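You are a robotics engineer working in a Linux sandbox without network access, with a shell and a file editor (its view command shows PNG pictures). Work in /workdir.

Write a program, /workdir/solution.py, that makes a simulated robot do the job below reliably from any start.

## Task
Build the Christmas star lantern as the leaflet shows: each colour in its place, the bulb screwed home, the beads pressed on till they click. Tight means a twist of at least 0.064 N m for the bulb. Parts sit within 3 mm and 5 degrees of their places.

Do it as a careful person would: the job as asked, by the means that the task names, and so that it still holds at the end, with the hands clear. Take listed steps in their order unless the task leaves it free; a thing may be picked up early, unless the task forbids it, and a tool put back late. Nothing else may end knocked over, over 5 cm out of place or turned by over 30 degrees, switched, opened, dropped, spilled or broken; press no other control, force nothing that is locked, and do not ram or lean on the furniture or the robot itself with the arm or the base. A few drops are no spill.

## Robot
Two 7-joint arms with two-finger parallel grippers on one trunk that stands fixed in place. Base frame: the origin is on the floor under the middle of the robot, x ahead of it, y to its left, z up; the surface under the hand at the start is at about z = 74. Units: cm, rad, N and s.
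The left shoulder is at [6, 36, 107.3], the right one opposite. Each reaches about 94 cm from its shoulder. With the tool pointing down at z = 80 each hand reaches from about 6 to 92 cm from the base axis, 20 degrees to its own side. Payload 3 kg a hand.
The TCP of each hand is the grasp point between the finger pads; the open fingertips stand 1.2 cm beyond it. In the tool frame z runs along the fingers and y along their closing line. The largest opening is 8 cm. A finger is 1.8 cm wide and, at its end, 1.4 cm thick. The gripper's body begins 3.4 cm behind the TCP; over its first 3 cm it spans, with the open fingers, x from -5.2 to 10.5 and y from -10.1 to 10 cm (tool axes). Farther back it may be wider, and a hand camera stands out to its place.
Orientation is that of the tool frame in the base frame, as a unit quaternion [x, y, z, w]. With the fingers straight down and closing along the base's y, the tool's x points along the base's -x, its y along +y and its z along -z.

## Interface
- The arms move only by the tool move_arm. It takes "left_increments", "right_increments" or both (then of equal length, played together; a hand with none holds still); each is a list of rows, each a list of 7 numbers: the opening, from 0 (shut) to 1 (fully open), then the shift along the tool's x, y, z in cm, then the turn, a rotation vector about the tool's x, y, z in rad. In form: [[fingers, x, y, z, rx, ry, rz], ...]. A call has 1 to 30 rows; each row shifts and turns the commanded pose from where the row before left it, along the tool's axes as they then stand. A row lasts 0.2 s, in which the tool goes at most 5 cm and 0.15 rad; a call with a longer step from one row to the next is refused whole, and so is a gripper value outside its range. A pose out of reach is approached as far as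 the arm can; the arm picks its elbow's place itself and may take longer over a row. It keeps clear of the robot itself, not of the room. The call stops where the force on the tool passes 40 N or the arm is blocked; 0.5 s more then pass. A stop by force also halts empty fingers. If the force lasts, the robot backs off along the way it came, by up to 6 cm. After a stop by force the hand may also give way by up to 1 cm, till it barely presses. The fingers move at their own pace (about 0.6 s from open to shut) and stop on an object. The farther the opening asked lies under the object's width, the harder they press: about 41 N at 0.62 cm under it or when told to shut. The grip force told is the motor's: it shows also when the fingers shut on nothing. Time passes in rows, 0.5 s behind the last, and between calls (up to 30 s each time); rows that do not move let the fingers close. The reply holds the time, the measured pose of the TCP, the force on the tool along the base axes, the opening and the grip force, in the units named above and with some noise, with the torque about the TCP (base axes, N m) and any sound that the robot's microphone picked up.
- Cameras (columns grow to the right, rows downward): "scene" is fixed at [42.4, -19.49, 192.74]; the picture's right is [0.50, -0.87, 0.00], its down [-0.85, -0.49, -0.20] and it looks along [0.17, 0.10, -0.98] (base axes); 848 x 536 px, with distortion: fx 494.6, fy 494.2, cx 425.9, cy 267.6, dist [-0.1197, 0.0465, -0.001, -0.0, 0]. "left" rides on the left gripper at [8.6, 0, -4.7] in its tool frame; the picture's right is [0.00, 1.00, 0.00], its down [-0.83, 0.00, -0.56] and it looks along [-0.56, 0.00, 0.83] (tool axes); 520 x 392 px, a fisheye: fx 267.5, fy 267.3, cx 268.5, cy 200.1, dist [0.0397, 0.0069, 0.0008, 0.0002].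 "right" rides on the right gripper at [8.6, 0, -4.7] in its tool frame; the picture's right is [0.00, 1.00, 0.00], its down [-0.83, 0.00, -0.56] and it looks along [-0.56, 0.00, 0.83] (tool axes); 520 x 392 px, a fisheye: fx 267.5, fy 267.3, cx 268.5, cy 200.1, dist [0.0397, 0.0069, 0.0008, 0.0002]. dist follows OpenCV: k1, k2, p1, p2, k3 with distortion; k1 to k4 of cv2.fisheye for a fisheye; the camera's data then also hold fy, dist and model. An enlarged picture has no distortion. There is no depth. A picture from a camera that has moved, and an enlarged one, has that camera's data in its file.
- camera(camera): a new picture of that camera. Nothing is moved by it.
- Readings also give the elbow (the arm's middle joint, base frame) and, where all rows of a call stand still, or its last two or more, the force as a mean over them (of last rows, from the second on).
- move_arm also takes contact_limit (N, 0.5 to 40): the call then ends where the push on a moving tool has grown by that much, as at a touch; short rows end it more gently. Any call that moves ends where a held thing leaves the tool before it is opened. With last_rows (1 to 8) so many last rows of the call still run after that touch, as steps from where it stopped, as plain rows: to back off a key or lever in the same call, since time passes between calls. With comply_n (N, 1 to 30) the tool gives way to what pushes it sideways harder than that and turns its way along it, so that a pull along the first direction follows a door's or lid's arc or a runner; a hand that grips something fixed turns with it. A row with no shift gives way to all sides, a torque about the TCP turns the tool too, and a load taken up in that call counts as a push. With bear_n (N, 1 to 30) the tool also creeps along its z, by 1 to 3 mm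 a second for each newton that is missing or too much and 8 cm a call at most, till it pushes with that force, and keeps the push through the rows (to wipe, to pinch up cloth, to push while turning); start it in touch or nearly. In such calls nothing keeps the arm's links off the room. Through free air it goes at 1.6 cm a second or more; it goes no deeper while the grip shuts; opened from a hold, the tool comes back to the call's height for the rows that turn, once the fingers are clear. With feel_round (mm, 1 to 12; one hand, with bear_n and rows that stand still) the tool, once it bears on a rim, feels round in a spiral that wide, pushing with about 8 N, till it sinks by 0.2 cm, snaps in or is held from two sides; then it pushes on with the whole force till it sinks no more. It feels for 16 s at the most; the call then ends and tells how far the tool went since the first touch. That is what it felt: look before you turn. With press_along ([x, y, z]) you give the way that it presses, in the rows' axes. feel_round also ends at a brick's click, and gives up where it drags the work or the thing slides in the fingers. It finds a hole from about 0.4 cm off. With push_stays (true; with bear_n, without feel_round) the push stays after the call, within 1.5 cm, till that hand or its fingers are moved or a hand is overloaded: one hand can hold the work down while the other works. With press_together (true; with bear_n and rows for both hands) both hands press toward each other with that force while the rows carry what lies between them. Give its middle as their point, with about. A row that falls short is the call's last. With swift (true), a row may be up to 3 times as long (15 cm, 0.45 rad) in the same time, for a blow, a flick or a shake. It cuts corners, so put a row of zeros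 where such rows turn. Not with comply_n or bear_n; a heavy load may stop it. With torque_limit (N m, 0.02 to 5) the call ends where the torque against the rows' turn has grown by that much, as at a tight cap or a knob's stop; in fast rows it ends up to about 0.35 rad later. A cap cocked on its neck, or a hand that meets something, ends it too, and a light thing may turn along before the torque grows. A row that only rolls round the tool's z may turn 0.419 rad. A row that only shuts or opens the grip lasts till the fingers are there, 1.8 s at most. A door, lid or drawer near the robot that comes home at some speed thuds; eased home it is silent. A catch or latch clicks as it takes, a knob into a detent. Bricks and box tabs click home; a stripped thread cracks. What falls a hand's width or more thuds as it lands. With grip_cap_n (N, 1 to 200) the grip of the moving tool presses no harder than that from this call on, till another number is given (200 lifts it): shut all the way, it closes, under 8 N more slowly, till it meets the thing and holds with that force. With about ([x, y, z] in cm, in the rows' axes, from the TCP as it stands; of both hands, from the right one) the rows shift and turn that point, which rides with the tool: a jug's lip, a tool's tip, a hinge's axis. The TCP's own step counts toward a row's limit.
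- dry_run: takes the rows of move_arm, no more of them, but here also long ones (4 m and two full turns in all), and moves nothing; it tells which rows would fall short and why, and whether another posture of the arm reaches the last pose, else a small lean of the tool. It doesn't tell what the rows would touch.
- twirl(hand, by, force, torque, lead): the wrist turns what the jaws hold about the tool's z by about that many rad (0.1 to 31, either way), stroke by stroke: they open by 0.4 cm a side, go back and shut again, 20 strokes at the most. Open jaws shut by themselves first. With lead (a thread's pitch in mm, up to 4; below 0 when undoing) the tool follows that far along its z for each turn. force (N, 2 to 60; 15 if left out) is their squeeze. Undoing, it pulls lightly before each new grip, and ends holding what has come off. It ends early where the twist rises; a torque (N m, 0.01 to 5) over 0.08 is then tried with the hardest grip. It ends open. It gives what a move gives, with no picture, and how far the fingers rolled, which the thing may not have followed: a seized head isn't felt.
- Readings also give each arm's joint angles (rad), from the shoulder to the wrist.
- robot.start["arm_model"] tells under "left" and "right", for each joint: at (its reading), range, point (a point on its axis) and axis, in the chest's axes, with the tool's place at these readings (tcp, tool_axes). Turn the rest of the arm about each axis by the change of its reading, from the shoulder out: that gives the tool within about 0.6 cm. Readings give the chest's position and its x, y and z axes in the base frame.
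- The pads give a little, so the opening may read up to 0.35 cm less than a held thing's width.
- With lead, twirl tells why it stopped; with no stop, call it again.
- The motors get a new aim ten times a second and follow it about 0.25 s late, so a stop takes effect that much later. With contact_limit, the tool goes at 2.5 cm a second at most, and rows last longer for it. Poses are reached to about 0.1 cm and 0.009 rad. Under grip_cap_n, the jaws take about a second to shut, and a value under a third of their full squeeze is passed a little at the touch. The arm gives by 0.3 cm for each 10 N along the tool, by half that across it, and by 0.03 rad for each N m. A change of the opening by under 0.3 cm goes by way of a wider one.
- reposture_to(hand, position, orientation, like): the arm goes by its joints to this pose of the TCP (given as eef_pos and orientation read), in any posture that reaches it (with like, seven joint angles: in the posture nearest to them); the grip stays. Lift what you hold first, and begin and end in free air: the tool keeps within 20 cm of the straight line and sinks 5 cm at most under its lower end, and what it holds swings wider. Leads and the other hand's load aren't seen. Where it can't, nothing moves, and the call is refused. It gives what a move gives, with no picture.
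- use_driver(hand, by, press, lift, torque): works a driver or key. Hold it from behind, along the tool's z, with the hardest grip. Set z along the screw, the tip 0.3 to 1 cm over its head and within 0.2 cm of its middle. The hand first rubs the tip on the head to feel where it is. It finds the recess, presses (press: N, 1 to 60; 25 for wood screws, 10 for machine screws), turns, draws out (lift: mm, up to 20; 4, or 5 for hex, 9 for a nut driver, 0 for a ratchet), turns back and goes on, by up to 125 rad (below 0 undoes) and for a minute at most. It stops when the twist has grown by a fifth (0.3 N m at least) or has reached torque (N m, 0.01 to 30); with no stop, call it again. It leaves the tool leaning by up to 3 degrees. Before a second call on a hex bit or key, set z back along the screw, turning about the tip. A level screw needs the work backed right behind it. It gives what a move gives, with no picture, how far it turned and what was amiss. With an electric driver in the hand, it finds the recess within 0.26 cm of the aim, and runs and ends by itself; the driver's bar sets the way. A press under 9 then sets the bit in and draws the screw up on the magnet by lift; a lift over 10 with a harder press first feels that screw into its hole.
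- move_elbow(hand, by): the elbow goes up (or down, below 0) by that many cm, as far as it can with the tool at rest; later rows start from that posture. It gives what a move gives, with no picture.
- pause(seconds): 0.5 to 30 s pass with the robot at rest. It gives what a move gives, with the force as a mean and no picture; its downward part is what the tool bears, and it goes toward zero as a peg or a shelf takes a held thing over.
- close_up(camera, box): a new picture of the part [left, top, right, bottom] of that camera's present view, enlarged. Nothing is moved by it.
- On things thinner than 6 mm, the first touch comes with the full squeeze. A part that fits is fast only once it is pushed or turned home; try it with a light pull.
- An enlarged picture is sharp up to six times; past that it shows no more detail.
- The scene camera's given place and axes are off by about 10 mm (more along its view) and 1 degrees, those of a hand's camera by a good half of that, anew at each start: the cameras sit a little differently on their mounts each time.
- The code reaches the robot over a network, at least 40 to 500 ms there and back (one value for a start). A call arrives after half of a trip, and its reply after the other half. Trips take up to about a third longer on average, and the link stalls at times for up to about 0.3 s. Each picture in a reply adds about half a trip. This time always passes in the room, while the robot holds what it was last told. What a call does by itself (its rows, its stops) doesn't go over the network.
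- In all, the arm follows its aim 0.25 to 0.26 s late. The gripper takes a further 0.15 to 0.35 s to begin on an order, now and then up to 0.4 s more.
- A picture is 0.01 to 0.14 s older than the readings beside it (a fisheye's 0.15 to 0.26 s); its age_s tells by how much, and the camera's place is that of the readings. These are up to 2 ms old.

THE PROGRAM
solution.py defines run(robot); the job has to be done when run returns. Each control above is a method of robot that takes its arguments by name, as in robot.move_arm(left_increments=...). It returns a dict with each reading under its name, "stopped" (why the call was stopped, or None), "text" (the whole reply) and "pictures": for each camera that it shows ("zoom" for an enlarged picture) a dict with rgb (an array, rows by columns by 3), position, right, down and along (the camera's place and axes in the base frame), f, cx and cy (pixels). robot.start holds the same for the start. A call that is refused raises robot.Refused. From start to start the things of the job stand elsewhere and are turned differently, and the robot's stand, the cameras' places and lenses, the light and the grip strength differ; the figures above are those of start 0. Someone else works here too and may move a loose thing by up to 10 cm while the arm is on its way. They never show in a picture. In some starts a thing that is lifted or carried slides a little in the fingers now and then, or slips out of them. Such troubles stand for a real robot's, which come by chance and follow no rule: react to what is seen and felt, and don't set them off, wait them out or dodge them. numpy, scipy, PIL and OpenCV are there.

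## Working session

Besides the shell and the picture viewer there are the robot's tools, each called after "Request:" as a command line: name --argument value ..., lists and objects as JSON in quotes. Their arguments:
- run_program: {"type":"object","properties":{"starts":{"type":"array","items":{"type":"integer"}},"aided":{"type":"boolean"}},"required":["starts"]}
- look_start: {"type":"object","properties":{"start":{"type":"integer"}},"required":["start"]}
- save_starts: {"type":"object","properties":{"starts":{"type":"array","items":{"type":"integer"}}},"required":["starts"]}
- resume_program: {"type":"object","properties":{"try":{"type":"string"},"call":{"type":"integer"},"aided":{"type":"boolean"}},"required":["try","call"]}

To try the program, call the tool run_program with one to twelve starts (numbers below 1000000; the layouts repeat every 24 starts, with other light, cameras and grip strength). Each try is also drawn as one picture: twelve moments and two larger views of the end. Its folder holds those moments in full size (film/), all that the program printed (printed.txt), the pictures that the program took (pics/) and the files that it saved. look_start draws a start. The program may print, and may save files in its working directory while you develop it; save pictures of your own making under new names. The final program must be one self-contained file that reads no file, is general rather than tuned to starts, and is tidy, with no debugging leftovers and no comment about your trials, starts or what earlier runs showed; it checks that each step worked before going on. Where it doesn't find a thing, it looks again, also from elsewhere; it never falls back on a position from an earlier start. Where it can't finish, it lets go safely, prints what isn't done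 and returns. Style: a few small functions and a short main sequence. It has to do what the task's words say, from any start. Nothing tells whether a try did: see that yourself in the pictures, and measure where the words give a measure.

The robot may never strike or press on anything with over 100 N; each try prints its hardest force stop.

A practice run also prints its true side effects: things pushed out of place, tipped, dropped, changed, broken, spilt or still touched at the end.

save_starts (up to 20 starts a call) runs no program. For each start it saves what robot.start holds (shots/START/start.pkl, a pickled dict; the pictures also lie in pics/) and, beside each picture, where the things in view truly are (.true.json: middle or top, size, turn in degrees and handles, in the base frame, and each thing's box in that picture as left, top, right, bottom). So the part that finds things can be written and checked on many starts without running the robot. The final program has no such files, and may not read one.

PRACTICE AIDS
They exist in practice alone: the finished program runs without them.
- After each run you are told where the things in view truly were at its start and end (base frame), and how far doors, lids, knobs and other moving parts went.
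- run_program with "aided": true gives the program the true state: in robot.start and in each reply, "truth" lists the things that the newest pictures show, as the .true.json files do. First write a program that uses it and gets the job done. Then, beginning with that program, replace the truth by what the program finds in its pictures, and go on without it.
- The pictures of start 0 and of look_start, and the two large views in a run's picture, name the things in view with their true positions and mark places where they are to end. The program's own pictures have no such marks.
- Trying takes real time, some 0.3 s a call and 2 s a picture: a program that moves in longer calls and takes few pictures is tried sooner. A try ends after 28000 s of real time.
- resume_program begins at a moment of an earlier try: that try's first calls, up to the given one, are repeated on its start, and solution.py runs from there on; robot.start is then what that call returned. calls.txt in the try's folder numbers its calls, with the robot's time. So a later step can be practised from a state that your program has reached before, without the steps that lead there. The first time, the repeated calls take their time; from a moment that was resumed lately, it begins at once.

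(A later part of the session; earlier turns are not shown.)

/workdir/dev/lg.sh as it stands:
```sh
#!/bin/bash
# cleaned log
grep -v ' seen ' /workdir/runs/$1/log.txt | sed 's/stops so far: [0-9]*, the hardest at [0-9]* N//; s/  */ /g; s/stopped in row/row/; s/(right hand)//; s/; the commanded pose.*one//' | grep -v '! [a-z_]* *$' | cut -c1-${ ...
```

```bash
cd /workdir; cat src/f_build.py; cat src/z_dev.py; cat dev/main_full.py; cat dev/mk.sh
```

```text
# ---------------------------------------------------------------- handling the parts

TURNS = np.arange(0, 2 * PI, PI / 18)
HELD_SPREAD = np.array([.25, .06, .25, .02, .1, .08])
TOPPLED = .8


def grasps(hand, kind, T):
    """Tool poses in which a thing can be taken from its top; a leaning one if it is too far for that."""
    if kind is HOOP:
        spots = [fifth + side * PI / 10 for fifth in FIFTHS for side in (-1, 1)]
        return [T @ tool_pose(polar(10.8, spot, kind.hold), spot + side * PI / 2) for spot in spots for side in (-1, 1)]
    place = apply(T, kind.hold * UP)
    upright = [T @ tool_pose(kind.hold * UP, yaw) for yaw in TURNS]
    if hand.slack(upright[0]) > 2:
        return upright
    outward = hand.bearing(place)[1]
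    leaning = [tool_pose(place + .35 * lean * UP, outward + PI, lean, outward) for lean in np.arange(.1, .81, .1)]
    return [next((grasp for grasp in leaning if hand.slack(grasp) > 2), leaning[-1])]


def waist_grasps(kind, T):
    """Tool poses in which a bulb or bead can be taken however it lies."""
    return [tool_pose(kind.middle(T) + polar(shift, yaw, rise), yaw, lean, yaw)
            for yaw in foot_heading(T) + TURNS[::2] for rise in (.65, .95) for shift in (0, -.5, .5) for lean in (0, -.35, .35)]


class Handler(Bench):
    """Takes parts and brings them to where they are wanted."""

    refuge = None       # where on the table the part in hand goes if something is amiss
    failed = ()         # grasps that were tried in vain since the last one that worked

    def stands(self, T):
        """Whether a thing stands upright on the table itself, clear of the frame."""
        return tilt(T) < .06 and T[2, 3] < self.table.level + .35 and norm(T[:2, 3] - self.frame[:2, 3]) > 14.2

    def gape(self, kind, T):
        return kind.width + (1.7 if self.stands(T) else 1.2)

    def plan(self, hand, kind, T, grips, goals):
        """The handiest of the grasps (as the thing's pose in the tool) and the goal that goes with it."""
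        def taking(grasp):
            held = inv(grasp) @ T
            askew = abs(held[1, 2]) + tilt(grasp @ DOWN) + abs(kind.middle(held)[0]) / 2
            repeated = sum(3 * (grasp[:3, 1] @ tried[:3, 1]) ** 16 for tried in self.failed)
            blind = 0 if self.stands(T) else self.screened(hand, raised(grasp, 5), apply(T, circle(.6, .8, count=6)))
            return askew + repeated + blind + self.cost(hand, grasp, gape, here) + intrusion(apply(grasp, surface), things, .3)

        gape, things = self.gape(kind, T), [*self.lantern(), (kind.shape, T)]
        here, there = self.obstacles(around(T[:2, 3], kind.radius + .8) | self.table.lantern), self.obstacles()
        surface = np.r_[BODY, finger_surface(gape)]
        takings = sorted(((taking(grasp), inv(grasp) @ T) for grasp in grips), key=lambda option: option[0])[:60]
        options = [(cost + self.cost(hand, goal @ inv(held), gape, there), held, goal) for cost, held in takings for goal in goals]
        return min(options, key=lambda option: option[0])[1:]

    def pick(self, hand, kind, T, held):
        """Takes a thing that is at about T, after a last look from close by."""
        hand.opening = self.gape(kind, T)
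        self.travel(hand, raised(T @ inv(held), 5))
        view = hand.close_up(cylinder(kind.middle(T) - kind.waist * UP, kind.radius + 1.5, kind.height))
        spread = sliding(.2, .04 * bool(kind.period)) if self.stands(T) else np.array([.2, .2, .15, .05, .05, .05])
        T, score = fit(kind.shape, T, [view], spread, self.lantern())
        if score < FAIR_FIT:
            self.leads[:1] = [(place, AROUND) for place, _ in self.leads[:1] if score > FAINT_FIT]
            raise Trouble(f'the {kind.name} is no longer there')
        grasp = T @ inv(held)
        self.failed += (grasp,)
        hand.move(raised(grasp, kind.height - kind.hold + 1.8 if self.stands(T) else 5))
        if hand.feel(grasp, step=.3) and hand.T[2, 3] > grasp[2, 3] + .3:
            raise Trouble(f'the fingers met something at the {kind.name}')
        hand.grip(0, BULB_GRIP if kind is BULB else FULL_GRIP)
        held = inv(hand.T) @ T
        off_centre = 0 if kind is HOOP else apply(held, inv(held)[2, 3] * UP)[1]
        hand.kind, hand.held = kind, pose((0, -off_centre, 0)) @ held
        if not hand.holds() or hand.T[2, 3] > grasp[2, 3] + .5:
            raise Trouble(f'the fingers did not get the {kind.name}')
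        self.leads, self.failed = [], ()
        self.table.strike(kind, T[:2, 3])

    def carry(self, hand, goal, height):
        """Carries a thing to that height over its goal and sees how it sits in the fingers; returns the view."""
        kind = hand.kind
        self.travel(hand, raised(goal, height) @ inv(hand.held))
        if not hand.holds():
            raise Trouble(f'the {kind.name} slipped out')
        load = apply(hand.load(), cylinder(0, kind.radius + .8, kind.height))
        view = hand.close_up(np.r_[load, cylinder(goal[:3, 3], 5.5, 0)])
        spread = HELD_SPREAD * [1, 1, 1, 1, 1, bool(kind.period)]
        T, score = fit_near_or_far(kind.shape, hand.load(), view, spread, pivot=hand.T)
        if score > FAINT_FIT:
            hand.held = inv(hand.T) @ T
        return view

    def put_down(self, hand):
        """Sets the thing in hand on its refuge and notes it there."""
        kind, goal = hand.kind, self.refuge
        self.carry(hand, goal, 2.2)
        hand.feel(raised(goal, -.2) @ inv(hand.held), force=2.5, step=.1)
        if self.stands(goal):
            self.table.sightings[kind].append((goal[:2, 3], 2.))
        else:
            self.leads = [(kind.middle(goal) - kind.width / 2 * UP, NEARBY)]
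        hand.let_go()

    def free_place(self, hand, room, least=46., most=74.):
        """A bare place with room round it, within the hand's reach and that far from the right shoulder."""
        bare = distance_to(~self.table.top | self.table.occupied() | self.table.lantern | (self.table.slant > 1))
        own, right = (norm(GRID - arm.shoulder[:2], axis=-1) for arm in (hand, self.right))
        amiss = np.abs(right - right.clip(least, most)) + (own - 74).clip(0) + 9 * (GRID[..., 0] < 42)
        merit = np.minimum(bare, room) - .02 * np.maximum(own, right) - amiss
        return np.array([*GRID.reshape(-1, 2)[merit.argmax()], self.table.level])

    def setting_aside(self, hand, kind, T):
        """Grasps and goals that stand a thing on a free place."""
        place = self.free_place(hand, kind.radius + 4)
        grips = waist_grasps(kind, T) if kind.waist and not self.stands(T) else grasps(hand, kind, T)
        return grips, [pose(place, heading(T) + turn) for turn in TURNS[::3]]

    def laying_out(self, hand, kind, T):
        """Grasps and a goal that lay a toppled thing where there is room to stand it up, its foot pointing away."""
        place = self.free_place(hand, 11, 62, 72) + kind.width / 2 * UP
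        return waist_grasps(kind, T), [pose(place, self.right.bearing(place)[1] - foot_heading(T)) @ pose(-kind.middle(T)) @ T]

    def standing_up(self, hand, kind, T):
        """A grasp that leans one way, and an upright goal at which the hand leans the other way."""
        place, foot = self.free_place(hand, 11, 49, 55), foot_heading(T)
        return [tool_pose(kind.middle(T) + .85 * UP, foot, .6, foot)], [pose(place, heading(T) + hand.bearing(place)[1] - foot)]

    def fetch(self, kind, seat):
        """Gets a part to stand where the right hand can take it, unless it is in its seat; returns its pose."""
        way = None
        for _ in range(5):
            hand, T = self.find(kind)
            within_reach = any(hand.slack(grasp) > 1.9 and tilt(grasp @ DOWN) < .1 for grasp in grasps(hand, kind, T))
            if hand is self.right and within_reach and self.stands(T) or self.is_seated(kind, seat, T, kind in FASTENED):
                return T
            if not kind.waist or tilt(T) < TOPPLED:
                way = self.setting_aside
            else:
                way = self.standing_up if way == self.laying_out and hand is self.right else self.laying_out
            held, self.refuge = self.plan(hand, kind, T, *way(hand, kind, T))
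            self.pick(hand, kind, T, held)
            self.put_down(hand)
        raise Trouble(f'the {kind.name} could not be brought within reach')

    def is_seated(self, kind, seat, T, loosely=False):
        off = inv(self.frame @ seat) @ T
        askew = max(tilt(off), abs(wrap(heading(off), kind.period)) if kind.period else 0)
        if loosely:
            return norm(off[:2, 3]) < .5 and off[2, 3] < 1.3 and askew < .3
        return norm(off[:2, 3]) < FITTINGS[kind].play and abs(off[2, 3]) < .22 and askew < .07

    def trace(self, hand):
        """Looks over the table for what a hand has lost; if it is not there, notes where else it may be."""
        kind, place = hand.kind, np.array([*hand.load()[:2, 3], self.table.level])
        over_frame = norm(place - self.frame[:3, 3]) < 19
        self.leads = [(self.frame[:3, 3], WHOLE_FRAME)] * int(over_frame) + [(place, AROUND)]
        hand.let_go()
        self.survey()
        if len(self.table.places(kind)) >= tally(kind, STEPS) - tally(kind, self.built):
            self.leads = []

    def empty_hands(self):
        for hand in (self.left, self.right):
            if hand.miss() > .35:
                hand.aim = hand.T
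            if hand.holds():
                self.put_down(self.use(hand))
            elif hand.kind:
                self.trace(hand)
            elif hand.opening == 0:
                hand.let_go()


# ---------------------------------------------------------------- building

@dataclass
class Fitting:
    """How a part goes into its seat; 'hover' and 'entry' are heights of its foot in the frame."""
    hover: float
    entry: float
    short: float = .3       # it is in when it stands less than this over its seat
    end: float = -.1        # how far over its seat it is guided
    inset: float = 0.       # it passes the rim this much nearer the middle
    play: float = .28       # how far to the side it may seem to sit


FITTINGS = {REFLECTOR: Fitting(3.4, 2.6, .5, .3), BULB: Fitting(3.6, 2.6, 1.05), POINT: Fitting(4.2, 2.4),
            **dict.fromkeys(FANS, Fitting(4.6, 2.5, inset=.2)),
            DOME: Fitting(6.2, 2.2), HOOP: Fitting(5.2, 4.5, play=1.), BEAD: Fitting(5.2, 4.5, .5, -.2)}
FASTENED = BULB, BEAD
BULB_GRIP, FIRM_GRIP, TIGHT, ATTEMPTS = 16, 28, .18, 7
STEPS = [(REFLECTOR, pose(FLOOR * UP)), (BULB, pose(UP)),
         *((POINT, pose(polar(6.12, turn, FLOOR), turn)) for turn in FIFTHS),
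         *((kind, pose(polar(7.745, turn, FLOOR), turn))
           for kind, turn in zip((GREEN, BLUE, YELLOW, BLUE, GREEN), FIFTHS + FIFTH / 2)),
         (DOME, pose(FLOOR * UP, FIFTH / 2)), (HOOP, pose(2.28 * UP)),
         *((BEAD, pose(polar(PIN_RING, turn, 3.2))) for turn in FIFTHS)]


class Builder(Handler):
    """Puts the parts into the frame with the right hand."""

    shaken = False      # whether the frame may have shifted since it was last seen

    def shortfall(self, seat):
        off = untwist(inv(self.frame @ seat) @ self.right.load())
        note('  off', off)
        return off[2]

    def lower(self, seat):
        """Carries the part over its seat and feels it down; tells whether it went in."""
        def over(z, inset=0.):
            return self.frame @ seat @ pose((-inset, 0, z - seat[2, 3])) @ inv(hand.held)

        hand, kind = self.right, self.right.kind
        way = FITTINGS[kind]
        view = self.carry(hand, self.frame @ seat, way.hover - seat[2, 3])
        if not any(self.check_frame(view, [(kind.shape, hand.load())], play) for play in (.1, .4)):
            raise Trouble('the frame is no longer where it was')
        entry = over(way.entry, way.inset)
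        hand.move(over(way.hover, way.inset), raised(entry, .5), step=1.5, rest=1)
        if hand.feel(entry):
            return False
        hand.settle(entry, apply(hand.held, circle(min(kind.radius, 2), 0, count=8)))
        self.shortfall(seat)
        fix = hand.aim @ inv(entry)
        path = [over(1.75, way.inset), over(1.6, .03)] * bool(way.inset) + [over(seat[2, 3] + way.end)]
        hand.feel(*(fix @ T for T in path), step=.1)
        if self.shortfall(seat) > way.short:
            hand.search(8, 2.5)
        return self.shortfall(seat) < way.short and hand.holds()

    def insert(self, kind, seat, T):
        """Takes a part from the table and sets it into its seat, whichever way round is handiest."""
        hand = self.right
        turns = np.arange(0, 2 * PI - .01, kind.period) if kind.period else TURNS
        held, goal = self.plan(hand, kind, T, grasps(hand, kind, T), [self.frame @ seat @ pose(yaw=turn) for turn in turns])
        seat, self.refuge, hand.clicked = inv(self.frame) @ goal, T, False
        self.pick(hand, kind, T, held)
        if not any(self.lower(seat) for _ in range(3)):
            raise Trouble(f'the {kind.name} does not go in')

    def take_in_place(self, kind, T):
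        """Takes hold again of a part that stands in its seat."""
        self.pick(self.right, kind, T, self.plan(self.right, kind, T, grasps(self.right, kind, T), [T])[0])

    def screw_home(self):
        """Twirls the bulb in, then twists on, bearing down so that the frame stays, till it is felt tight twice."""
        hand, axes, felt = self.right, self.right.aim[:3, :3], 0
        if not any(hand.twirl(BULB_GRIP) for _ in range(3)):
            raise Trouble('the bulb does not take in its thread')
        start = pose(hand.aim[:3, 3], axes=axes)
        for _ in range(5):
            hand.move(start)
            hand.grip(0, FIRM_GRIP)
            hand.move(raised(start, -.15), rest=1)
            stroke = [raised(start, -.15 - .004 * k) @ pose(yaw=.025 * k) for k in range(1, 22)]
            felt += 'torque' in (hand.play(hand.steps(stroke, 1.), torque_limit=TIGHT) or '')
            note('  twist', felt, hand.reply['stopped'], hand.reply['right_force'], hand.reply['right_wrist_torque'])
            if felt == 2:
                return
            hand.grip(BULB.width + 1.2)
        raise Trouble('the bulb does not get tight')

    def press_on(self, seat):
        for force in (12., 25.):
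            self.right.feel(raised(self.right.aim, -max(0, self.shortfall(seat)) - force / 25), force=force, step=.1)
            note('  clicked', self.right.clicked)
            if self.right.clicked:
                return
        raise Trouble('the bead does not click')

    def sits(self, kind, seat, view):
        """Tells whether the view shows the part in its seat."""
        self.check_frame(view, [(kind.shape, self.frame @ seat)], .2)
        spread = np.array([.2, .2, .3, .08, .08, .04 * bool(kind.period)])
        T, score = fit_near_or_far(kind.shape, self.frame @ seat, view, spread, self.lantern())
        note(f'sits {kind.name} {score:.2f} {untwist(inv(self.frame @ seat) @ T)}')
        return score > FAIR_FIT and self.is_seated(kind, seat, T)

    def verify(self, kind, seat):
        hand, place = self.right, apply(self.frame, seat[:3, 3])
        if not (self.sits(kind, seat, hand.close_up(cylinder(place, max(6.5, kind.radius + 1), kind.height)))
                or self.sits(kind, seat, self.frame_view(hand, self.frame[:3, 3]))):
            raise Trouble(f'the {kind.name} is not in its seat')

    def install(self, kind, seat):
        """One step of the leaflet."""
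        self.empty_hands()
        T = self.fetch(kind, seat)
        if self.shaken:
            self.locate_frame()
        if self.stands(T):
            self.insert(kind, seat, T)
        elif kind in FASTENED:
            self.take_in_place(kind, pose(T[:3, 3]))
        self.right.kind, self.leads = None, [(self.frame[:3, 3], WHOLE_FRAME)]
        if kind is BULB:
            self.screw_home()
        if kind is BEAD:
            self.press_on(seat)
        self.right.let_go()
        self.verify(kind, seat)
        self.built.append((kind, seat))
        self.leads, self.shaken = [], kind in (BULB, HOOP)

    def persist(self, step, *arguments):
        """Does a step, again and again if mishaps get in its way; tells whether it was done."""
        for _ in range(ATTEMPTS):
            try:
                step(*arguments)
                return True
            except (Trouble, self.robot.Refused) as trouble:
                note('TROUBLE', trouble)
                print(f'Mishap: {trouble}.')
                self.shaken = True
        return False

    def withdraw(self):
        self.empty_hands()
        self.park(self.left)
        self.park(self.right)


# ================================================================ DEV ONLY
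import pickle, time, traceback, sys, os
np.set_printoptions(precision=3, suppress=True, linewidth=200)
DEV = dict(n=0, calls=0, t=0., robot=None, log=open('log.txt', 'w'), fits=[], depth=0, b=None)


def note(*a):
    print(f"[{DEV['calls']} {DEV['t']:.0f}s]", *a, file=DEV['log'], flush=True)


class Spy:
    def __init__(self, robot):
        self._r, self.start, self.Refused = robot, robot.start, robot.Refused

    def __getattr__(self, name):
        f = getattr(self._r, name)

        def call(**k):
            r = f(**k)
            DEV['calls'] += 1
            DEV['t'] = r.get('t', DEV['t'])
            DEV['truth'] = r.get('truth')
            DEV['seen'] = r.get('truth') or DEV.get('seen')
            extra = [l for l in r['text'].split('\n') if not l.startswith(('left_', 'right_', 't:', 'chest', 'left joints', 'right joints', 'stops so far'))]
            extra = ' '.join(extra).replace('the force on the tool changed by as much as was asked', 'TOUCH').replace("; the commanded pose now lies on the row's line, as far along as the tool got", '')
            if extra and name not in ('camera', 'close_up'):
                note('  !', name, extra[:300], [x for x in r if x not in self.start] if name == 'twirl' else '')
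            return r
        return call


_fit, _any, _way = fit, fit_any_turn, fit_any_way


def _record(what, shape, guess, view, T, score, others, spread=None, pivot=None):
    name = next((k.name for k in KINDS if k.shape is shape), '?')
    DEV['n'] += 1
    fr = sys._getframe(2)
    while fr.f_code.co_name in ('<genexpr>', 'fit_near_or_far'):
        fr = fr.f_back
    who = fr.f_code.co_name
    note(f"  {what}#{DEV['n']} {who} {name} {score:.2f} at", T[:3, 3].round(2), 'moved', untwist(inv(guess) @ T))
    im = view.rgb.copy()
    for u in view.project(outline(shape, T, view, others)[:, :3]):
        cv2.circle(im, (int(round(u[0] * 8)), int(round(u[1] * 8))), 6, (0, 255, 0), -1, cv2.LINE_AA, 3)
    cv2.putText(im, f"{DEV['n']} {who} {name} {score:.2f}", (4, 16), 0, .55, (255, 255, 0), 1, cv2.LINE_AA)
    cv2.imwrite(f"fit{DEV['n']:03d}.jpg", im[..., ::-1], [1, 85])
    pic = {k: v for k, v in view.picture.items() if k != 'rgb'}
    sh = {id(k.shape): k.name for k in KINDS}
    DEV['fits'].append(dict(n=DEV['n'], call=view.call, who=who, name=name, guess=guess, T=T, score=score, pic=pic, mount=inv(view.stated) @ view.T, spread=spread, pivot=pivot,
                            tool=view.tool, width=view.width, others=[(sh.get(id(s)), X) for s, X in others]))


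def fit(shape, guess, view, spread, others=(), pivot=None, rounds=3):
    T, score = _fit(shape, guess, view, spread, others, pivot, rounds)
    if not DEV['depth']:
        _record('fit', shape, guess, view[0], T, score, others, spread, pivot)
    return T, score


def fit_any_turn(kind, place, view):
    DEV['depth'] += 1
    T, score = _any(kind, place, view)
    DEV['depth'] -= 1
    _record('any', kind.shape, pose(place), view, T, score, ())
    return T, score


def fit_any_way(kind, places, views, others):
    DEV['depth'] += 1
    t0 = time.process_time()
    T, score = _way(kind, places, views, others)
    DEV['depth'] -= 1
    for view in views:
        _record('way', kind.shape, pose(places.mean(0)), view, T, score, others, places)
    note('  tilt %.2f, %d places, %.0f s' % (tilt(T), len(places), time.process_time() - t0), truth_of(kind))
    return T, score


_view, _move, _feel, _grip, _note = Hand.view, Hand.move, Hand.feel, Hand.grip, Table.note


def view_(self, picture):
    v = _view(self, picture)
    v.call, v.tool, v.width = DEV['calls'], self.T, self.width
    if picture.get('model') == 'fisheye':
        DEV['fits'].append(dict(who='wide', call=v.call, pic={k: x for k, x in picture.items() if k != 'rgb'}, mount=self.mount, tool=self.T, width=self.width))
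    return v


def move_(self, *t, **k):
    try:
        _move(self, *t, **k)
    finally:
        note('  move', self.side[0], self.stance(t[-1]).round(2), 'err', untwist(inv(t[-1]) @ self.T), 'w', self.width, 'J', self.reply[self.side + '_joint angles'][:3])


def feel_(self, *t, **k):
    r = _feel(self, *t, **k)
    note('  feel', self.side[0], k, r, 'err', untwist(inv(t[-1]) @ self.T), 'F', self.reply[self.side + '_force'], 'w', self.width)
    return r


def grip_(self, *a, **k):
    _grip(self, *a, **k)
    note('  grip', self.side[0], a, 'w', self.width, self.reply[self.side + '_gripper_force'], 'F', self.reply[self.side + '_force'])


def note_(self, views):
    _note(self, views)
    note('  seen', ' '.join(f"{k.name[:3]}:" + ','.join(f'({p[0]:.0f} {p[1]:.0f} {s:.1f})' for p, s in v) for k, v in self.sightings.items() if v))
    if len(views) > 1:
        im = np.zeros((*GRID.shape[:2], 3), np.uint8)
        best = np.full(GRID.shape[:2], 9.)
        for v in views:
            tv = TopView(v, self.level, self.top)
            r = cv2.remap(v.rgb, v.project(np.dstack([GRID, np.full(GRID.shape[:2], 75.2)])).astype(np.float32), None, 1)
            m = tv.seen & (tv.slant < best)
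            im[m], best[m] = r[m], tv.slant[m]
        for m, c in ((self.top, (255, 255, 255)), (self.leaflet, (255, 0, 255))):
            cv2.drawContours(im, cv2.findContours(m.astype(np.uint8), cv2.RETR_LIST, cv2.CHAIN_APPROX_NONE)[0], -1, c, 1)
        for k, l in self.sightings.items():
            for p, sc in l:
                cv2.putText(im, f'{k.name[:3]}{sc:.1f}', tuple(int(c) for c in cell(p)[::-1]), 0, .4, (0, 255, 255))
        cv2.imwrite(f"survey{DEV['calls']:03d}.jpg", im[..., ::-1])


Hand.view, Hand.move, Hand.feel, Hand.grip, Table.note = view_, move_, feel_, grip_, note_


def dump_state(b):
    st = dict(table=(b.table.level, np.packbits([b.table.wood, b.table.paper, b.table.leaflet, b.table.clutter, b.table.top])),
              frame=b.frame, mounts=(b.left.mount, b.right.mount), built=[(k.name, s) for k, s in b.built],
              sightings={k.name: list(v) for k, v in b.table.sightings.items()})
    DEV.setdefault('states', {})[DEV['calls']] = st


def finish():
    pickle.dump(dict(fits=DEV['fits'], states=DEV.get('states')), open('fits.pkl', 'wb'))


def truth_of(kind):
    return [(t['centre'], t['tilt']) for t in DEV.get('seen') or () if kind.name.endswith(t['name']) or t['name'].endswith(kind.name)]


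def fumble(b, kind, seat, where, z=5.3, lean=0.):
    """Takes a part, lets it fall at where() and then installs it with the recovery."""
    note('===== fumble', kind.name)

    def take():
        b.empty_hands()
        T = b.fetch(kind, seat)
        hand, place = b.right, where(T[:3, 3])
        held, goal = b.plan(hand, kind, T, grasps(hand, kind, T), [pose(place, heading(T) + t) for t in TURNS[::3]])
        b.refuge = T
        b.pick(hand, kind, T, held)
        b.travel(hand, raised(goal, 9.3 if tally(DOME, b.built) and norm(place - b.frame[:3, 3]) < 8 + kind.radius else z) @ inv(hand.held))
        if lean:
            yaw = heading(hand.aim @ DOWN)
            hand.move(tool_pose(hand.aim[:3, 3], yaw, lean, yaw))
        hand.grip(hand.width + 2.5)
        note('DROPPED', kind.name, place.round(1))
    b.persist(take)
    b.shaken = True
    note('RESULT', kind.name, b.persist(b.install, kind, seat))


def run(robot):
    b = Builder(Spy(robot))
    try:
        if b.persist(b.calibrate):
            note('frame', untwist(b.frame), untwist(b.left.mount), untwist(b.right.mount))
            for kind, seat in STEPS:
                dump_state(b)
                note('=====', kind.name)
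                if not b.persist(b.install, kind, seat):
                    break
        b.persist(b.withdraw)
        print('BUILT', len(b.built) - 1, 'of', len(STEPS), DEV['t'])
        if b.frame is not None:
            b.locate_frame()
    except Exception:
        note(traceback.format_exc())
        print(traceback.format_exc()[-300:])
    finish()
#!/bin/bash
cd /workdir && cat src/[a-z]_*.py ${1:-/tmp/main.py} > solution.py && cd /tmp && python3 -c "exec(open('/workdir/solution.py').read())" && wc -l /workdir/solution.py
```

```bash
cd /workdir; ls runs | tail -12; ls runs/021_start111 | grep -v '^fit' | head -60; W=220 dev/lg.sh 021_start111 | grep -n "=====\|TROUBLE\|seen" | sed -n 1,200p | cut -c1-260 | tail -70 | head -45
```

```text
017_start109
018_start109
019_start110
019_start111
019_start112
019_start113
020_start111
020_start114
020_start115
020_start116
021_start111
021_start117
calls.txt
film
film.png
log.txt
pics
printed.txt
solution.py
survey024.jpg
survey060.jpg
survey1002.jpg
survey1036.jpg
survey1058.jpg
survey1096.jpg
survey1122.jpg
survey1158.jpg
survey1182.jpg
survey1222.jpg
survey1240.jpg
survey1282.jpg
survey1308.jpg
survey1348.jpg
survey1372.jpg
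survey1410.jpg
survey1432.jpg
survey202.jpg
survey310.jpg
survey394.jpg
survey484.jpg
survey524.jpg
survey607.jpg
survey636.jpg
survey670.jpg
survey697.jpg
survey735.jpg
survey751.jpg
survey794.jpg
survey816.jpg
survey854.jpg
survey879.jpg
survey913.jpg
survey935.jpg
survey975.jpg
22:[37 77s] ===== reflector
58:[91 195s] TROUBLE the frame is no longer where it was
94:[127 253s] ===== dome
122:[150 291s] ===== hoop
146:[166 324s] ===== bead
147:[166 324s] ===== fumble bead
223:[255 536s] ===== bead
224:[255 536s] ===== fumble bead
326:[363 842s] ===== bead
327:[363 842s] ===== fumble bead
419:[465 1085s] ===== bead
420:[465 1085s] ===== fumble bead
466:[543 1289s] TROUBLE the fingers met something at the bead
518:[583 1382s] ===== bead
519:[583 1382s] ===== fumble bead
538:[636 1480s] TROUBLE no bead was made out
569:[697 1650s] TROUBLE no bead was made out
599:[751 1811s] TROUBLE no bead was made out
628:[816 1988s] TROUBLE no bead was made out
657:[879 2156s] TROUBLE no bead was made out
687:[935 2321s] TROUBLE no bead was made out
719:[1002 2498s] TROUBLE no bead was made out
748:[1058 2660s] TROUBLE no bead was made out
778:[1122 2830s] TROUBLE no bead was made out
808:[1182 3001s] TROUBLE no bead was made out
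837:[1240 3160s] TROUBLE no bead was made out
867:[1308 3343s] TROUBLE no bead was made out
897:[1372 3520s] TROUBLE no bead was made out
926:[1432 3690s] TROUBLE no bead was made out
```

```bash
cd /workdir; cat dev/lg.sh; grep -n "seen" runs/021_start111/log.txt | sed 's/.*\(\[[0-9]* [0-9]*s\]\).*\(bea:[^ ]*.*\)$/\1 \2/' | cut -c1-200 | head -34; sed -n 1,200p runs/021_start111/printed.txt | tail -30; grep -n "DROPPED\|RESULT" runs/021_start111/log.txt
```

```text
#!/bin/bash
# cleaned log
grep -v ' seen ' /workdir/runs/$1/log.txt | sed 's/stops so far: [0-9]*, the hardest at [0-9]* N//; s/  */ /g; s/stopped in row/row/; s/(right hand)//; s/; the commanded pose.*one//' | grep -v '! [a-z_]* *$' | cut -c1-${W:-160}
[24 35s] bea:(47 33 0.7),(65 -0 0.8),(80 19 0.8),(46 -12 0.7),(42 -42 0.4)
[60 115s] bea:(48 34 0.7),(81 20 0.8),(92 14 0.3),(66 1 0.8),(42 -42 0.5),(47 -11 0.8)
[62 133s] bea:(81 21 0.8),(92 15 0.6),(48 34 0.7),(66 1 0.8),(42 -42 0.5),(47 -11 0.8)
[81 178s] bea:(47 -11 0.8),(81 21 0.8),(92 15 0.6),(48 34 0.7),(66 1 0.8),(42 -42 0.5)
[102 214s] bea:(47 -11 0.8),(81 21 0.8),(92 15 0.6),(48 34 0.7),(66 1 0.8),(42 -42 0.5)
[129 257s] bea:(69 -54 0.3),(47 -11 0.8),(81 21 0.8),(92 15 0.6),(48 34 0.7),(66 1 0.8),(42 -42 0.5)
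[152 295s] bea:(47 -11 0.8),(81 21 0.8),(92 15 0.6),(48 34 0.7),(66 1 0.8),(42 -42 0.5)
[168 328s] bea:(66 1 0.6),(47 -11 0.8),(81 21 0.8),(92 15 0.6),(48 34 0.7),(42 -42 0.5)
[202 379s] bea:(48 34 0.7),(81 20 0.8),(57 -2 0.4),(47 -11 0.7),(42 -42 0.4)
[231 496s] bea:(52 -30 0.8),(42 -42 0.7),(48 34 0.7),(81 20 0.8),(47 -11 0.7)
[260 547s] bea:(81 21 0.8),(42 -42 0.7),(48 34 0.7),(47 -11 0.7)
[276 581s] bea:(45 0 0.8),(47 -11 0.8),(42 -42 0.7),(48 34 0.7)
[310 642s] bea:(48 34 0.7),(42 -42 0.5),(47 -11 0.8)
[345 810s] bea:(51 -30 0.8),(42 -42 0.7),(48 34 0.7),(47 -11 0.8)
[366 847s] bea:(47 -11 0.8),(42 -42 0.7),(48 34 0.7)
[394 892s] bea:(48 34 0.7),(42 -42 0.4)
[424 1014s] bea:(48 34 0.7),(42 -42 0.4)
[438 1045s] bea:(45 0 0.8),(42 -42 0.4)
[484 1116s] bea:(42 -42 0.6)
[487 1133s] bea:(42 -42 0.6)
[524 1191s] bea:(59 -28 0.3)
[561 1347s] bea:(51 -30 0.8)
[607 1420s] bea:(53 -24 0.3)
553:[612 1446s]   seen dom:(39 -23 0.3) gre:(61 26 1.0),(74 23 1.0) blu:(55 6 1.0),(76 7 1.0) yel:(48 24 0.7),(63 11 1.0),(70 53 0.7),(55 -84 0.6),(69 -82 0.7),(78 -82 0.5) sta:(47 -41 0.9),(45 -34 0.
562:[636 1480s]   seen dom:(40 -29 0.4),(40 -17 0.3) gre:(60 26 1.0),(74 22 1.0) blu:(55 6 1.0),(76 7 1.0) yel:(63 11 1.0),(60 54 0.8),(48 24 0.7),(72 53 0.5),(84 51 0.5),(88 50 0.4),(76 -14 0.4),(60 
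[670 1594s] bea:(53 -24 0.2)
587:[675 1618s]   seen dom:(40 -23 0.3) gre:(61 26 1.0),(74 23 1.0) blu:(55 6 1.0),(76 7 1.0) yel:(48 24 0.7),(63 11 1.0),(70 53 0.7),(66 -28 0.4),(55 -84 0.7),(69 -83 0.7),(78 -82 0.5) sta:(47 -41 0.
596:[697 1650s]   seen hoo:(69 -83 0.3) dom:(40 -29 0.4),(40 -16 0.3) gre:(60 26 1.0),(74 22 1.0) blu:(55 6 1.0),(76 7 1.0) yel:(63 11 1.0),(60 54 0.8),(48 24 0.8),(84 51 0.5),(72 52 0.5),(76 -14 0.4)
618:[735 1768s]   seen gre:(60 26 1.0),(74 23 1.0) blu:(55 6 1.0),(76 7 1.0) yel:(48 24 0.7),(63 11 1.0),(70 53 0.7),(66 -28 0.4),(55 -84 0.7),(69 -83 0.8),(77 -82 0.6),(91 -80 0.4) sta:(45 16 1.0),(4
628:[751 1811s]   seen dom:(40 -3 0.3),(40 -10 0.4),(40 -29 0.4) gre:(60 26 1.0),(74 22 1.0) blu:(55 6 1.0),(76 7 1.0) yel:(63 10 1.0),(60 55 0.8),(48 24 0.7),(72 51 0.5),(85 51 0.5),(76 -14 0.4),(59 
650:[794 1940s]   seen gre:(61 26 1.0),(74 22 1.0) blu:(55 6 1.0),(76 7 1.0) yel:(48 24 0.7),(63 11 1.0),(70 53 0.8),(66 -28 0.4),(55 -84 0.7),(69 -83 0.8),(77 -82 0.5) sta:(45 16 0.9),(46 -57 1.0),(4
659:[816 1988s]   seen dom:(40 -29 0.4),(40 -16 0.4) gre:(60 26 1.0),(74 22 1.0) blu:(55 6 1.0),(76 7 1.0) yel:(63 10 1.0),(60 54 0.8),(48 24 0.8),(85 51 0.5),(71 53 0.5),(76 -14 0.4),(59 -84 0.8),(70
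681:[854 2105s]   seen gre:(60 26 1.0),(74 23 1.0) blu:(55 6 1.0),(76 7 1.0) yel:(48 24 0.7),(63 11 1.0),(70 53 0.8),(66 -28 0.4),(55 -84 0.6),(69 -83 0.8),(78 -82 0.5),(91 -80 0.4) sta:(45 16 0.9),(4
690:[879 2156s]   seen dom:(40 -3 0.3),(40 -29 0.4),(40 -16 0.3) gre:(60 26 1.0),(74 22 1.0) blu:(55 6 1.0),(76 7 1.0) yel:(63 10 1.0),(60 54 0.8),(48 24 0.8),(71 53 0.5),(84 51 0.5),(88 50 0.4),(76 -
Mishap: the frame is no longer where it was.
Mishap: the fingers met something at the bead.
Mishap: no bead was made out.
Mishap: no bead was made out.
Mishap: no bead was made out.
Mishap: no bead was made out.
Mishap: no bead was made out.
Mishap: no bead was made out.
Mishap: no bead was made out.
Mishap: no bead was made out.
Mishap: no bead was made out.
Mishap: no bead was made out.
Mishap: no bead was made out.
Mishap: no bead was made out.
Mishap: no bead was made out.
Mishap: no bead was made out.
BUILT 7 of 8 3709.0
165:[178 345s] DROPPED bead [57.  -2.4 74.1]
232:[255 536s] RESULT bead True
262:[284 597s] DROPPED bead [74.8 -9.6 74.1]
339:[363 842s] RESULT bead True
352:[374 863s] DROPPED bead [ 73.6 -22.2  74.1]
436:[465 1085s] RESULT bead True
459:[499 1152s] DROPPED bead [ 59.4 -27.8  74.1]
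539:[583 1382s] RESULT bead True
980:[1432 3690s] RESULT bead False
```

```bash
cd /workdir; python3 -c "
import cv2, numpy as np
ims=[cv2.imread('runs/021_start111/survey%s.jpg'%n) for n in ('024','484','524','607')]
print(ims[0].shape)
cv2.imwrite('/tmp/m.png', np.vstack([np.hstack(ims[:2]), np.hstack(ims[2:])]))"
```

```text
(440, 825, 3)
```

View /tmp/m.png

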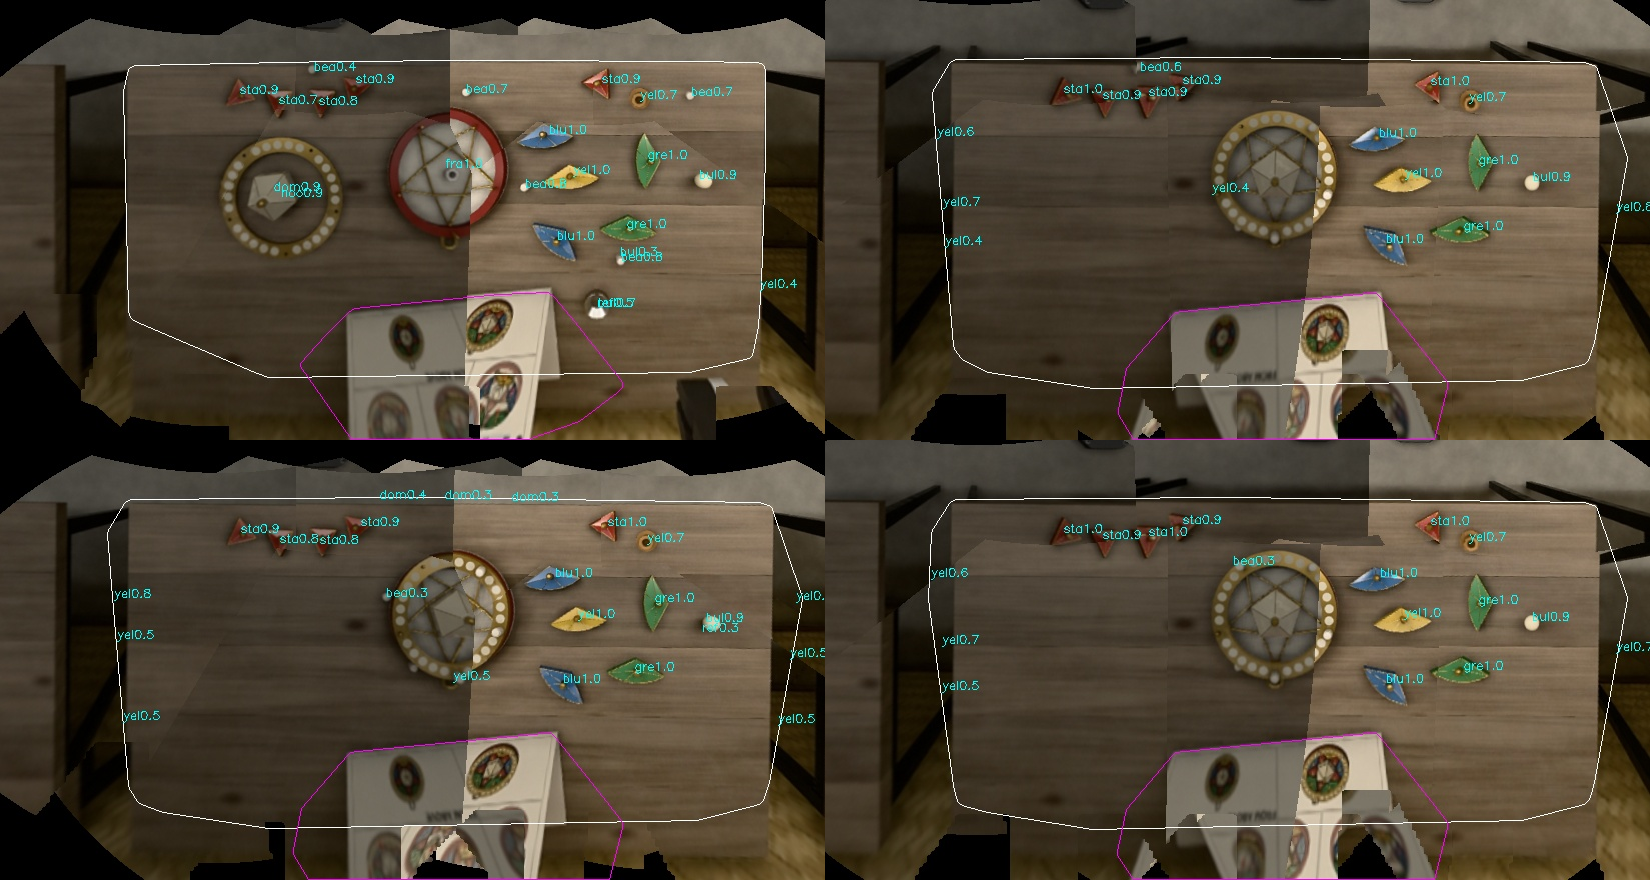

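```bash
cd /workdir; W=200 dev/lg.sh 021_start111 | sed -n 336,372p; ls runs/021_start111/film
```

```text
[374 863s] grip r (3.9,) w 3.93 0.1 F [-0.5, -0.1, 0.0]
[374 863s] DROPPED bead [ 73.6 -22.2 74.1]
[375 864s] move r [ 73.53 -22.25 85.69 0. -0. 0.35] err [ 0.147 -0.21 -0.222 -0.003 0.004 0.006] w 3.93 J [-0.134, 0.724, 0.391]
[378 870s] move r [ 48. -30. 108.04 0. 0. -0. ] err [ 0. 0.05 -0.077 -0.002 0.002 0.004] w 3.93 J [-0.33, -0.421, 0.435]
[382 875s] move r [ 64. -35. 108.04 0. 0. 0. ] err [-0.02 -0.01 -0.047 0. -0.002 0.002] w 3.93 J [-0.398, 0.098, 0.428]
[384 878s] move r [ 48. -62. 108.04 0. 0. 0. ] err [-0.13 0.08 0.183 0. -0.002 0.002] w 3.93 J [-0.639, -0.164, 0.082]
[386 880s] move r [ 44. -56. 108.04 0. 0. -0.48] err [ 0.114 0.109 0.163 0. 0. -0.002] w 3.93 J [-0.698, -0.374, 0.201]
[389 887s] move l [ 48. 0. 108.04 0. 0. 0. ] err [ 0.07 -0.01 -0.077 0.004 0. 0.004] w 2.52 J [-0.178, 0.01, 0.89]
[391 890s] move l [ 66. 14. 108.04 0. 0. 0. ] err [ 0.14 -0.02 -0.297 -0.004 0.006 0.008] w 2.52 J [-0.293, 0.351, 0.747]
[393 892s] move l [ 48. 27. 108.04 0. 0. -0. ] err [ 0.15 0.04 -0.137 -0.004 0.006 0.008] w 2.52 J [-0.445, -0.45, 0.602]
[397 910s] move l [ 36. 50. 108.04 0. 0. 0.44] err [-0.105 0.106 -0.057 0.002 0.002 -0.005] w 2.52 J [-0.696, -0.717, 0.23]
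[400 916s] move r [ 56.32 -14.52 100.29 0. 0. -0.04] err [-0.163 0.144 0.063 0.002 -0.002 -0.003] w 3.93 J [-0.304, 0.108, 0.721]
[404 921s] move r [ 57.97 -18.89 100.29 0. 0. 0.76] err [ 0.037 0.021 0.023 -0.002 0.006 -0.004] w 3.93 J [-0.389, 0.103, 0.719]
[405 921s] fit#94 check_frame hoop 0.88 at [ 62.49 -14.88 76.36] moved [ 0.179 -0.125 -0.012 -0. 0. 0.002]
[405 921s] way#95 hunt bead 0.41 at [ 70.87 -18.41 74.99] moved [ 8.47 -3.614 0.944 0.206 0.878 -0.222]
[405 921s] way#96 hunt bead 0.41 at [ 70.87 -18.41 74.99] moved [ 8.47 -3.614 0.944 0.206 0.878 -0.222]
[405 921s] tilt 0.90, 3520 places, 24 s [([66.0, -4.2, 78.0], 0)]
[406 948s] move r [ 62.7 -19.66 92.24 0. 0. 0.11] err [ 0.012 -0.055 -0.027 0.002 0.004 -0. ] w 3.93 J [-0.295, 0.379, 0.599]
[408 951s] move r [ 67.95 -23.42 92.24 0. 0. 0.91] err [ 0.037 -0.042 -0.097 -0.002 0.004 -0.002] w 3.93 J [-0.405, 0.525, 0.667]
[409 951s] way#97 hunt bead 0.22 at [ 72.7 -19.01 77.44] moved [ 1.097 -0.408 3.392 1.191 0.451 -2.147]
[409 951s] way#98 hunt bead 0.22 at [ 72.7 -19.01 77.44] moved [ 1.097 -0.408 3.392 1.191 0.451 -2.147]
[409 951s] tilt 1.01, 81 places, 11 s [([66.0, -4.2, 78.0], 0)]
[410 967s] move r [ 71.64 -16.62 95.74 0. 0. -1.25] err [ 0.107 -0.068 -0.067 -0. 0.003 0.001] w 3.93 J [0.019, 0.545, 0.323]
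[412 972s] move r [ 69.14 -26.4 95.74 0. 0. 0.75] err [ 0.082 -0.001 0.033 -0.003 0.003 0. ] w 3.93 J [-0.417, 0.471, 0.634]
[413 972s] way#99 hunt bead 0.42 at [ 73.4 -22.23 74.08] moved [-0.199 0.168 0.035 0.029 0.06 -1.214]
[413 972s] way#100 hunt bead 0.42 at [ 73.4 -22.23 74.08] moved [-0.199 0.168 0.035 0.029 0.06 -1.214]
[413 972s] tilt 0.06, 964 places, 14 s [([66.0, -4.2, 78.0], 0)]
[414 989s] move r [ 67.55 -21.1 92.24 0. 0. -0.2 ] err [ 0.034 0.106 -0.107 0.002 0.004 -0.003] w 3.93 J [-0.202, 0.475, 0.483]
[416 992s] move r [ 68.48 -25.68 92.24 0. 0. 0.6 ] err [-0.019 -0.001 -0.007 -0.002 0.006 -0.001] w 3.93 J [-0.396, 0.515, 0.616]
[417 992s] way#101 hunt bead 0.37 at [ 73.41 -22.24 74.15] moved [ 0.009 -0.038 0.102 0.02 -0.013 2.742]
[417 992s] way#102 hunt bead 0.37 at [ 73.41 -22.24 74.15] moved [ 0.009 -0.038 0.102 0.02 -0.013 2.742]
[417 992s] tilt 0.02, 78 places, 10 s [([66.0, -4.2, 78.0], 0)]
[420 1009s] move r [ 44. -56. 108.04 0. 0. -0.48] err [-0.068 -0.066 -0.027 0. 0.002 0.005] w 3.93 J [-0.86, -0.386, 0.349]
[423 1014s] move l [41.6 34.63 92.84 0. 0. -0.04] err [-0.027 -0.05 0.023 -0. -0.004 -0.004] w 2.52 J [-0.396, -0.36, 0.489]
[425 1014s] any#103 inspect bead 0.78 at [47.72 34.39 74.04] moved [ 0.116 -0.013 -0.006 0. -0. 0. ]
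[426 1018s] move l [47.72 34.39 80.64 0. -0. -0.35] err [-0.123 0.027 -0.063 -0.006 0.001 -0.001] w 3.33 J [-0.426, 0.248, 0.393]
[427 1018s] fit#104 pick bead 0.80 at [47.82 34.4 74.05] moved [ 0.105 0.014 0.009 -0. 0. 0. ]
00_0s.png
01_83s.png
02_151s.png
03_295s.png
04_501s.png
05_886s.png
06_1116s.png
07_1559s.png
08_1930s.png
09_2717s.png
10_3221s.png
11_3713s.png
```

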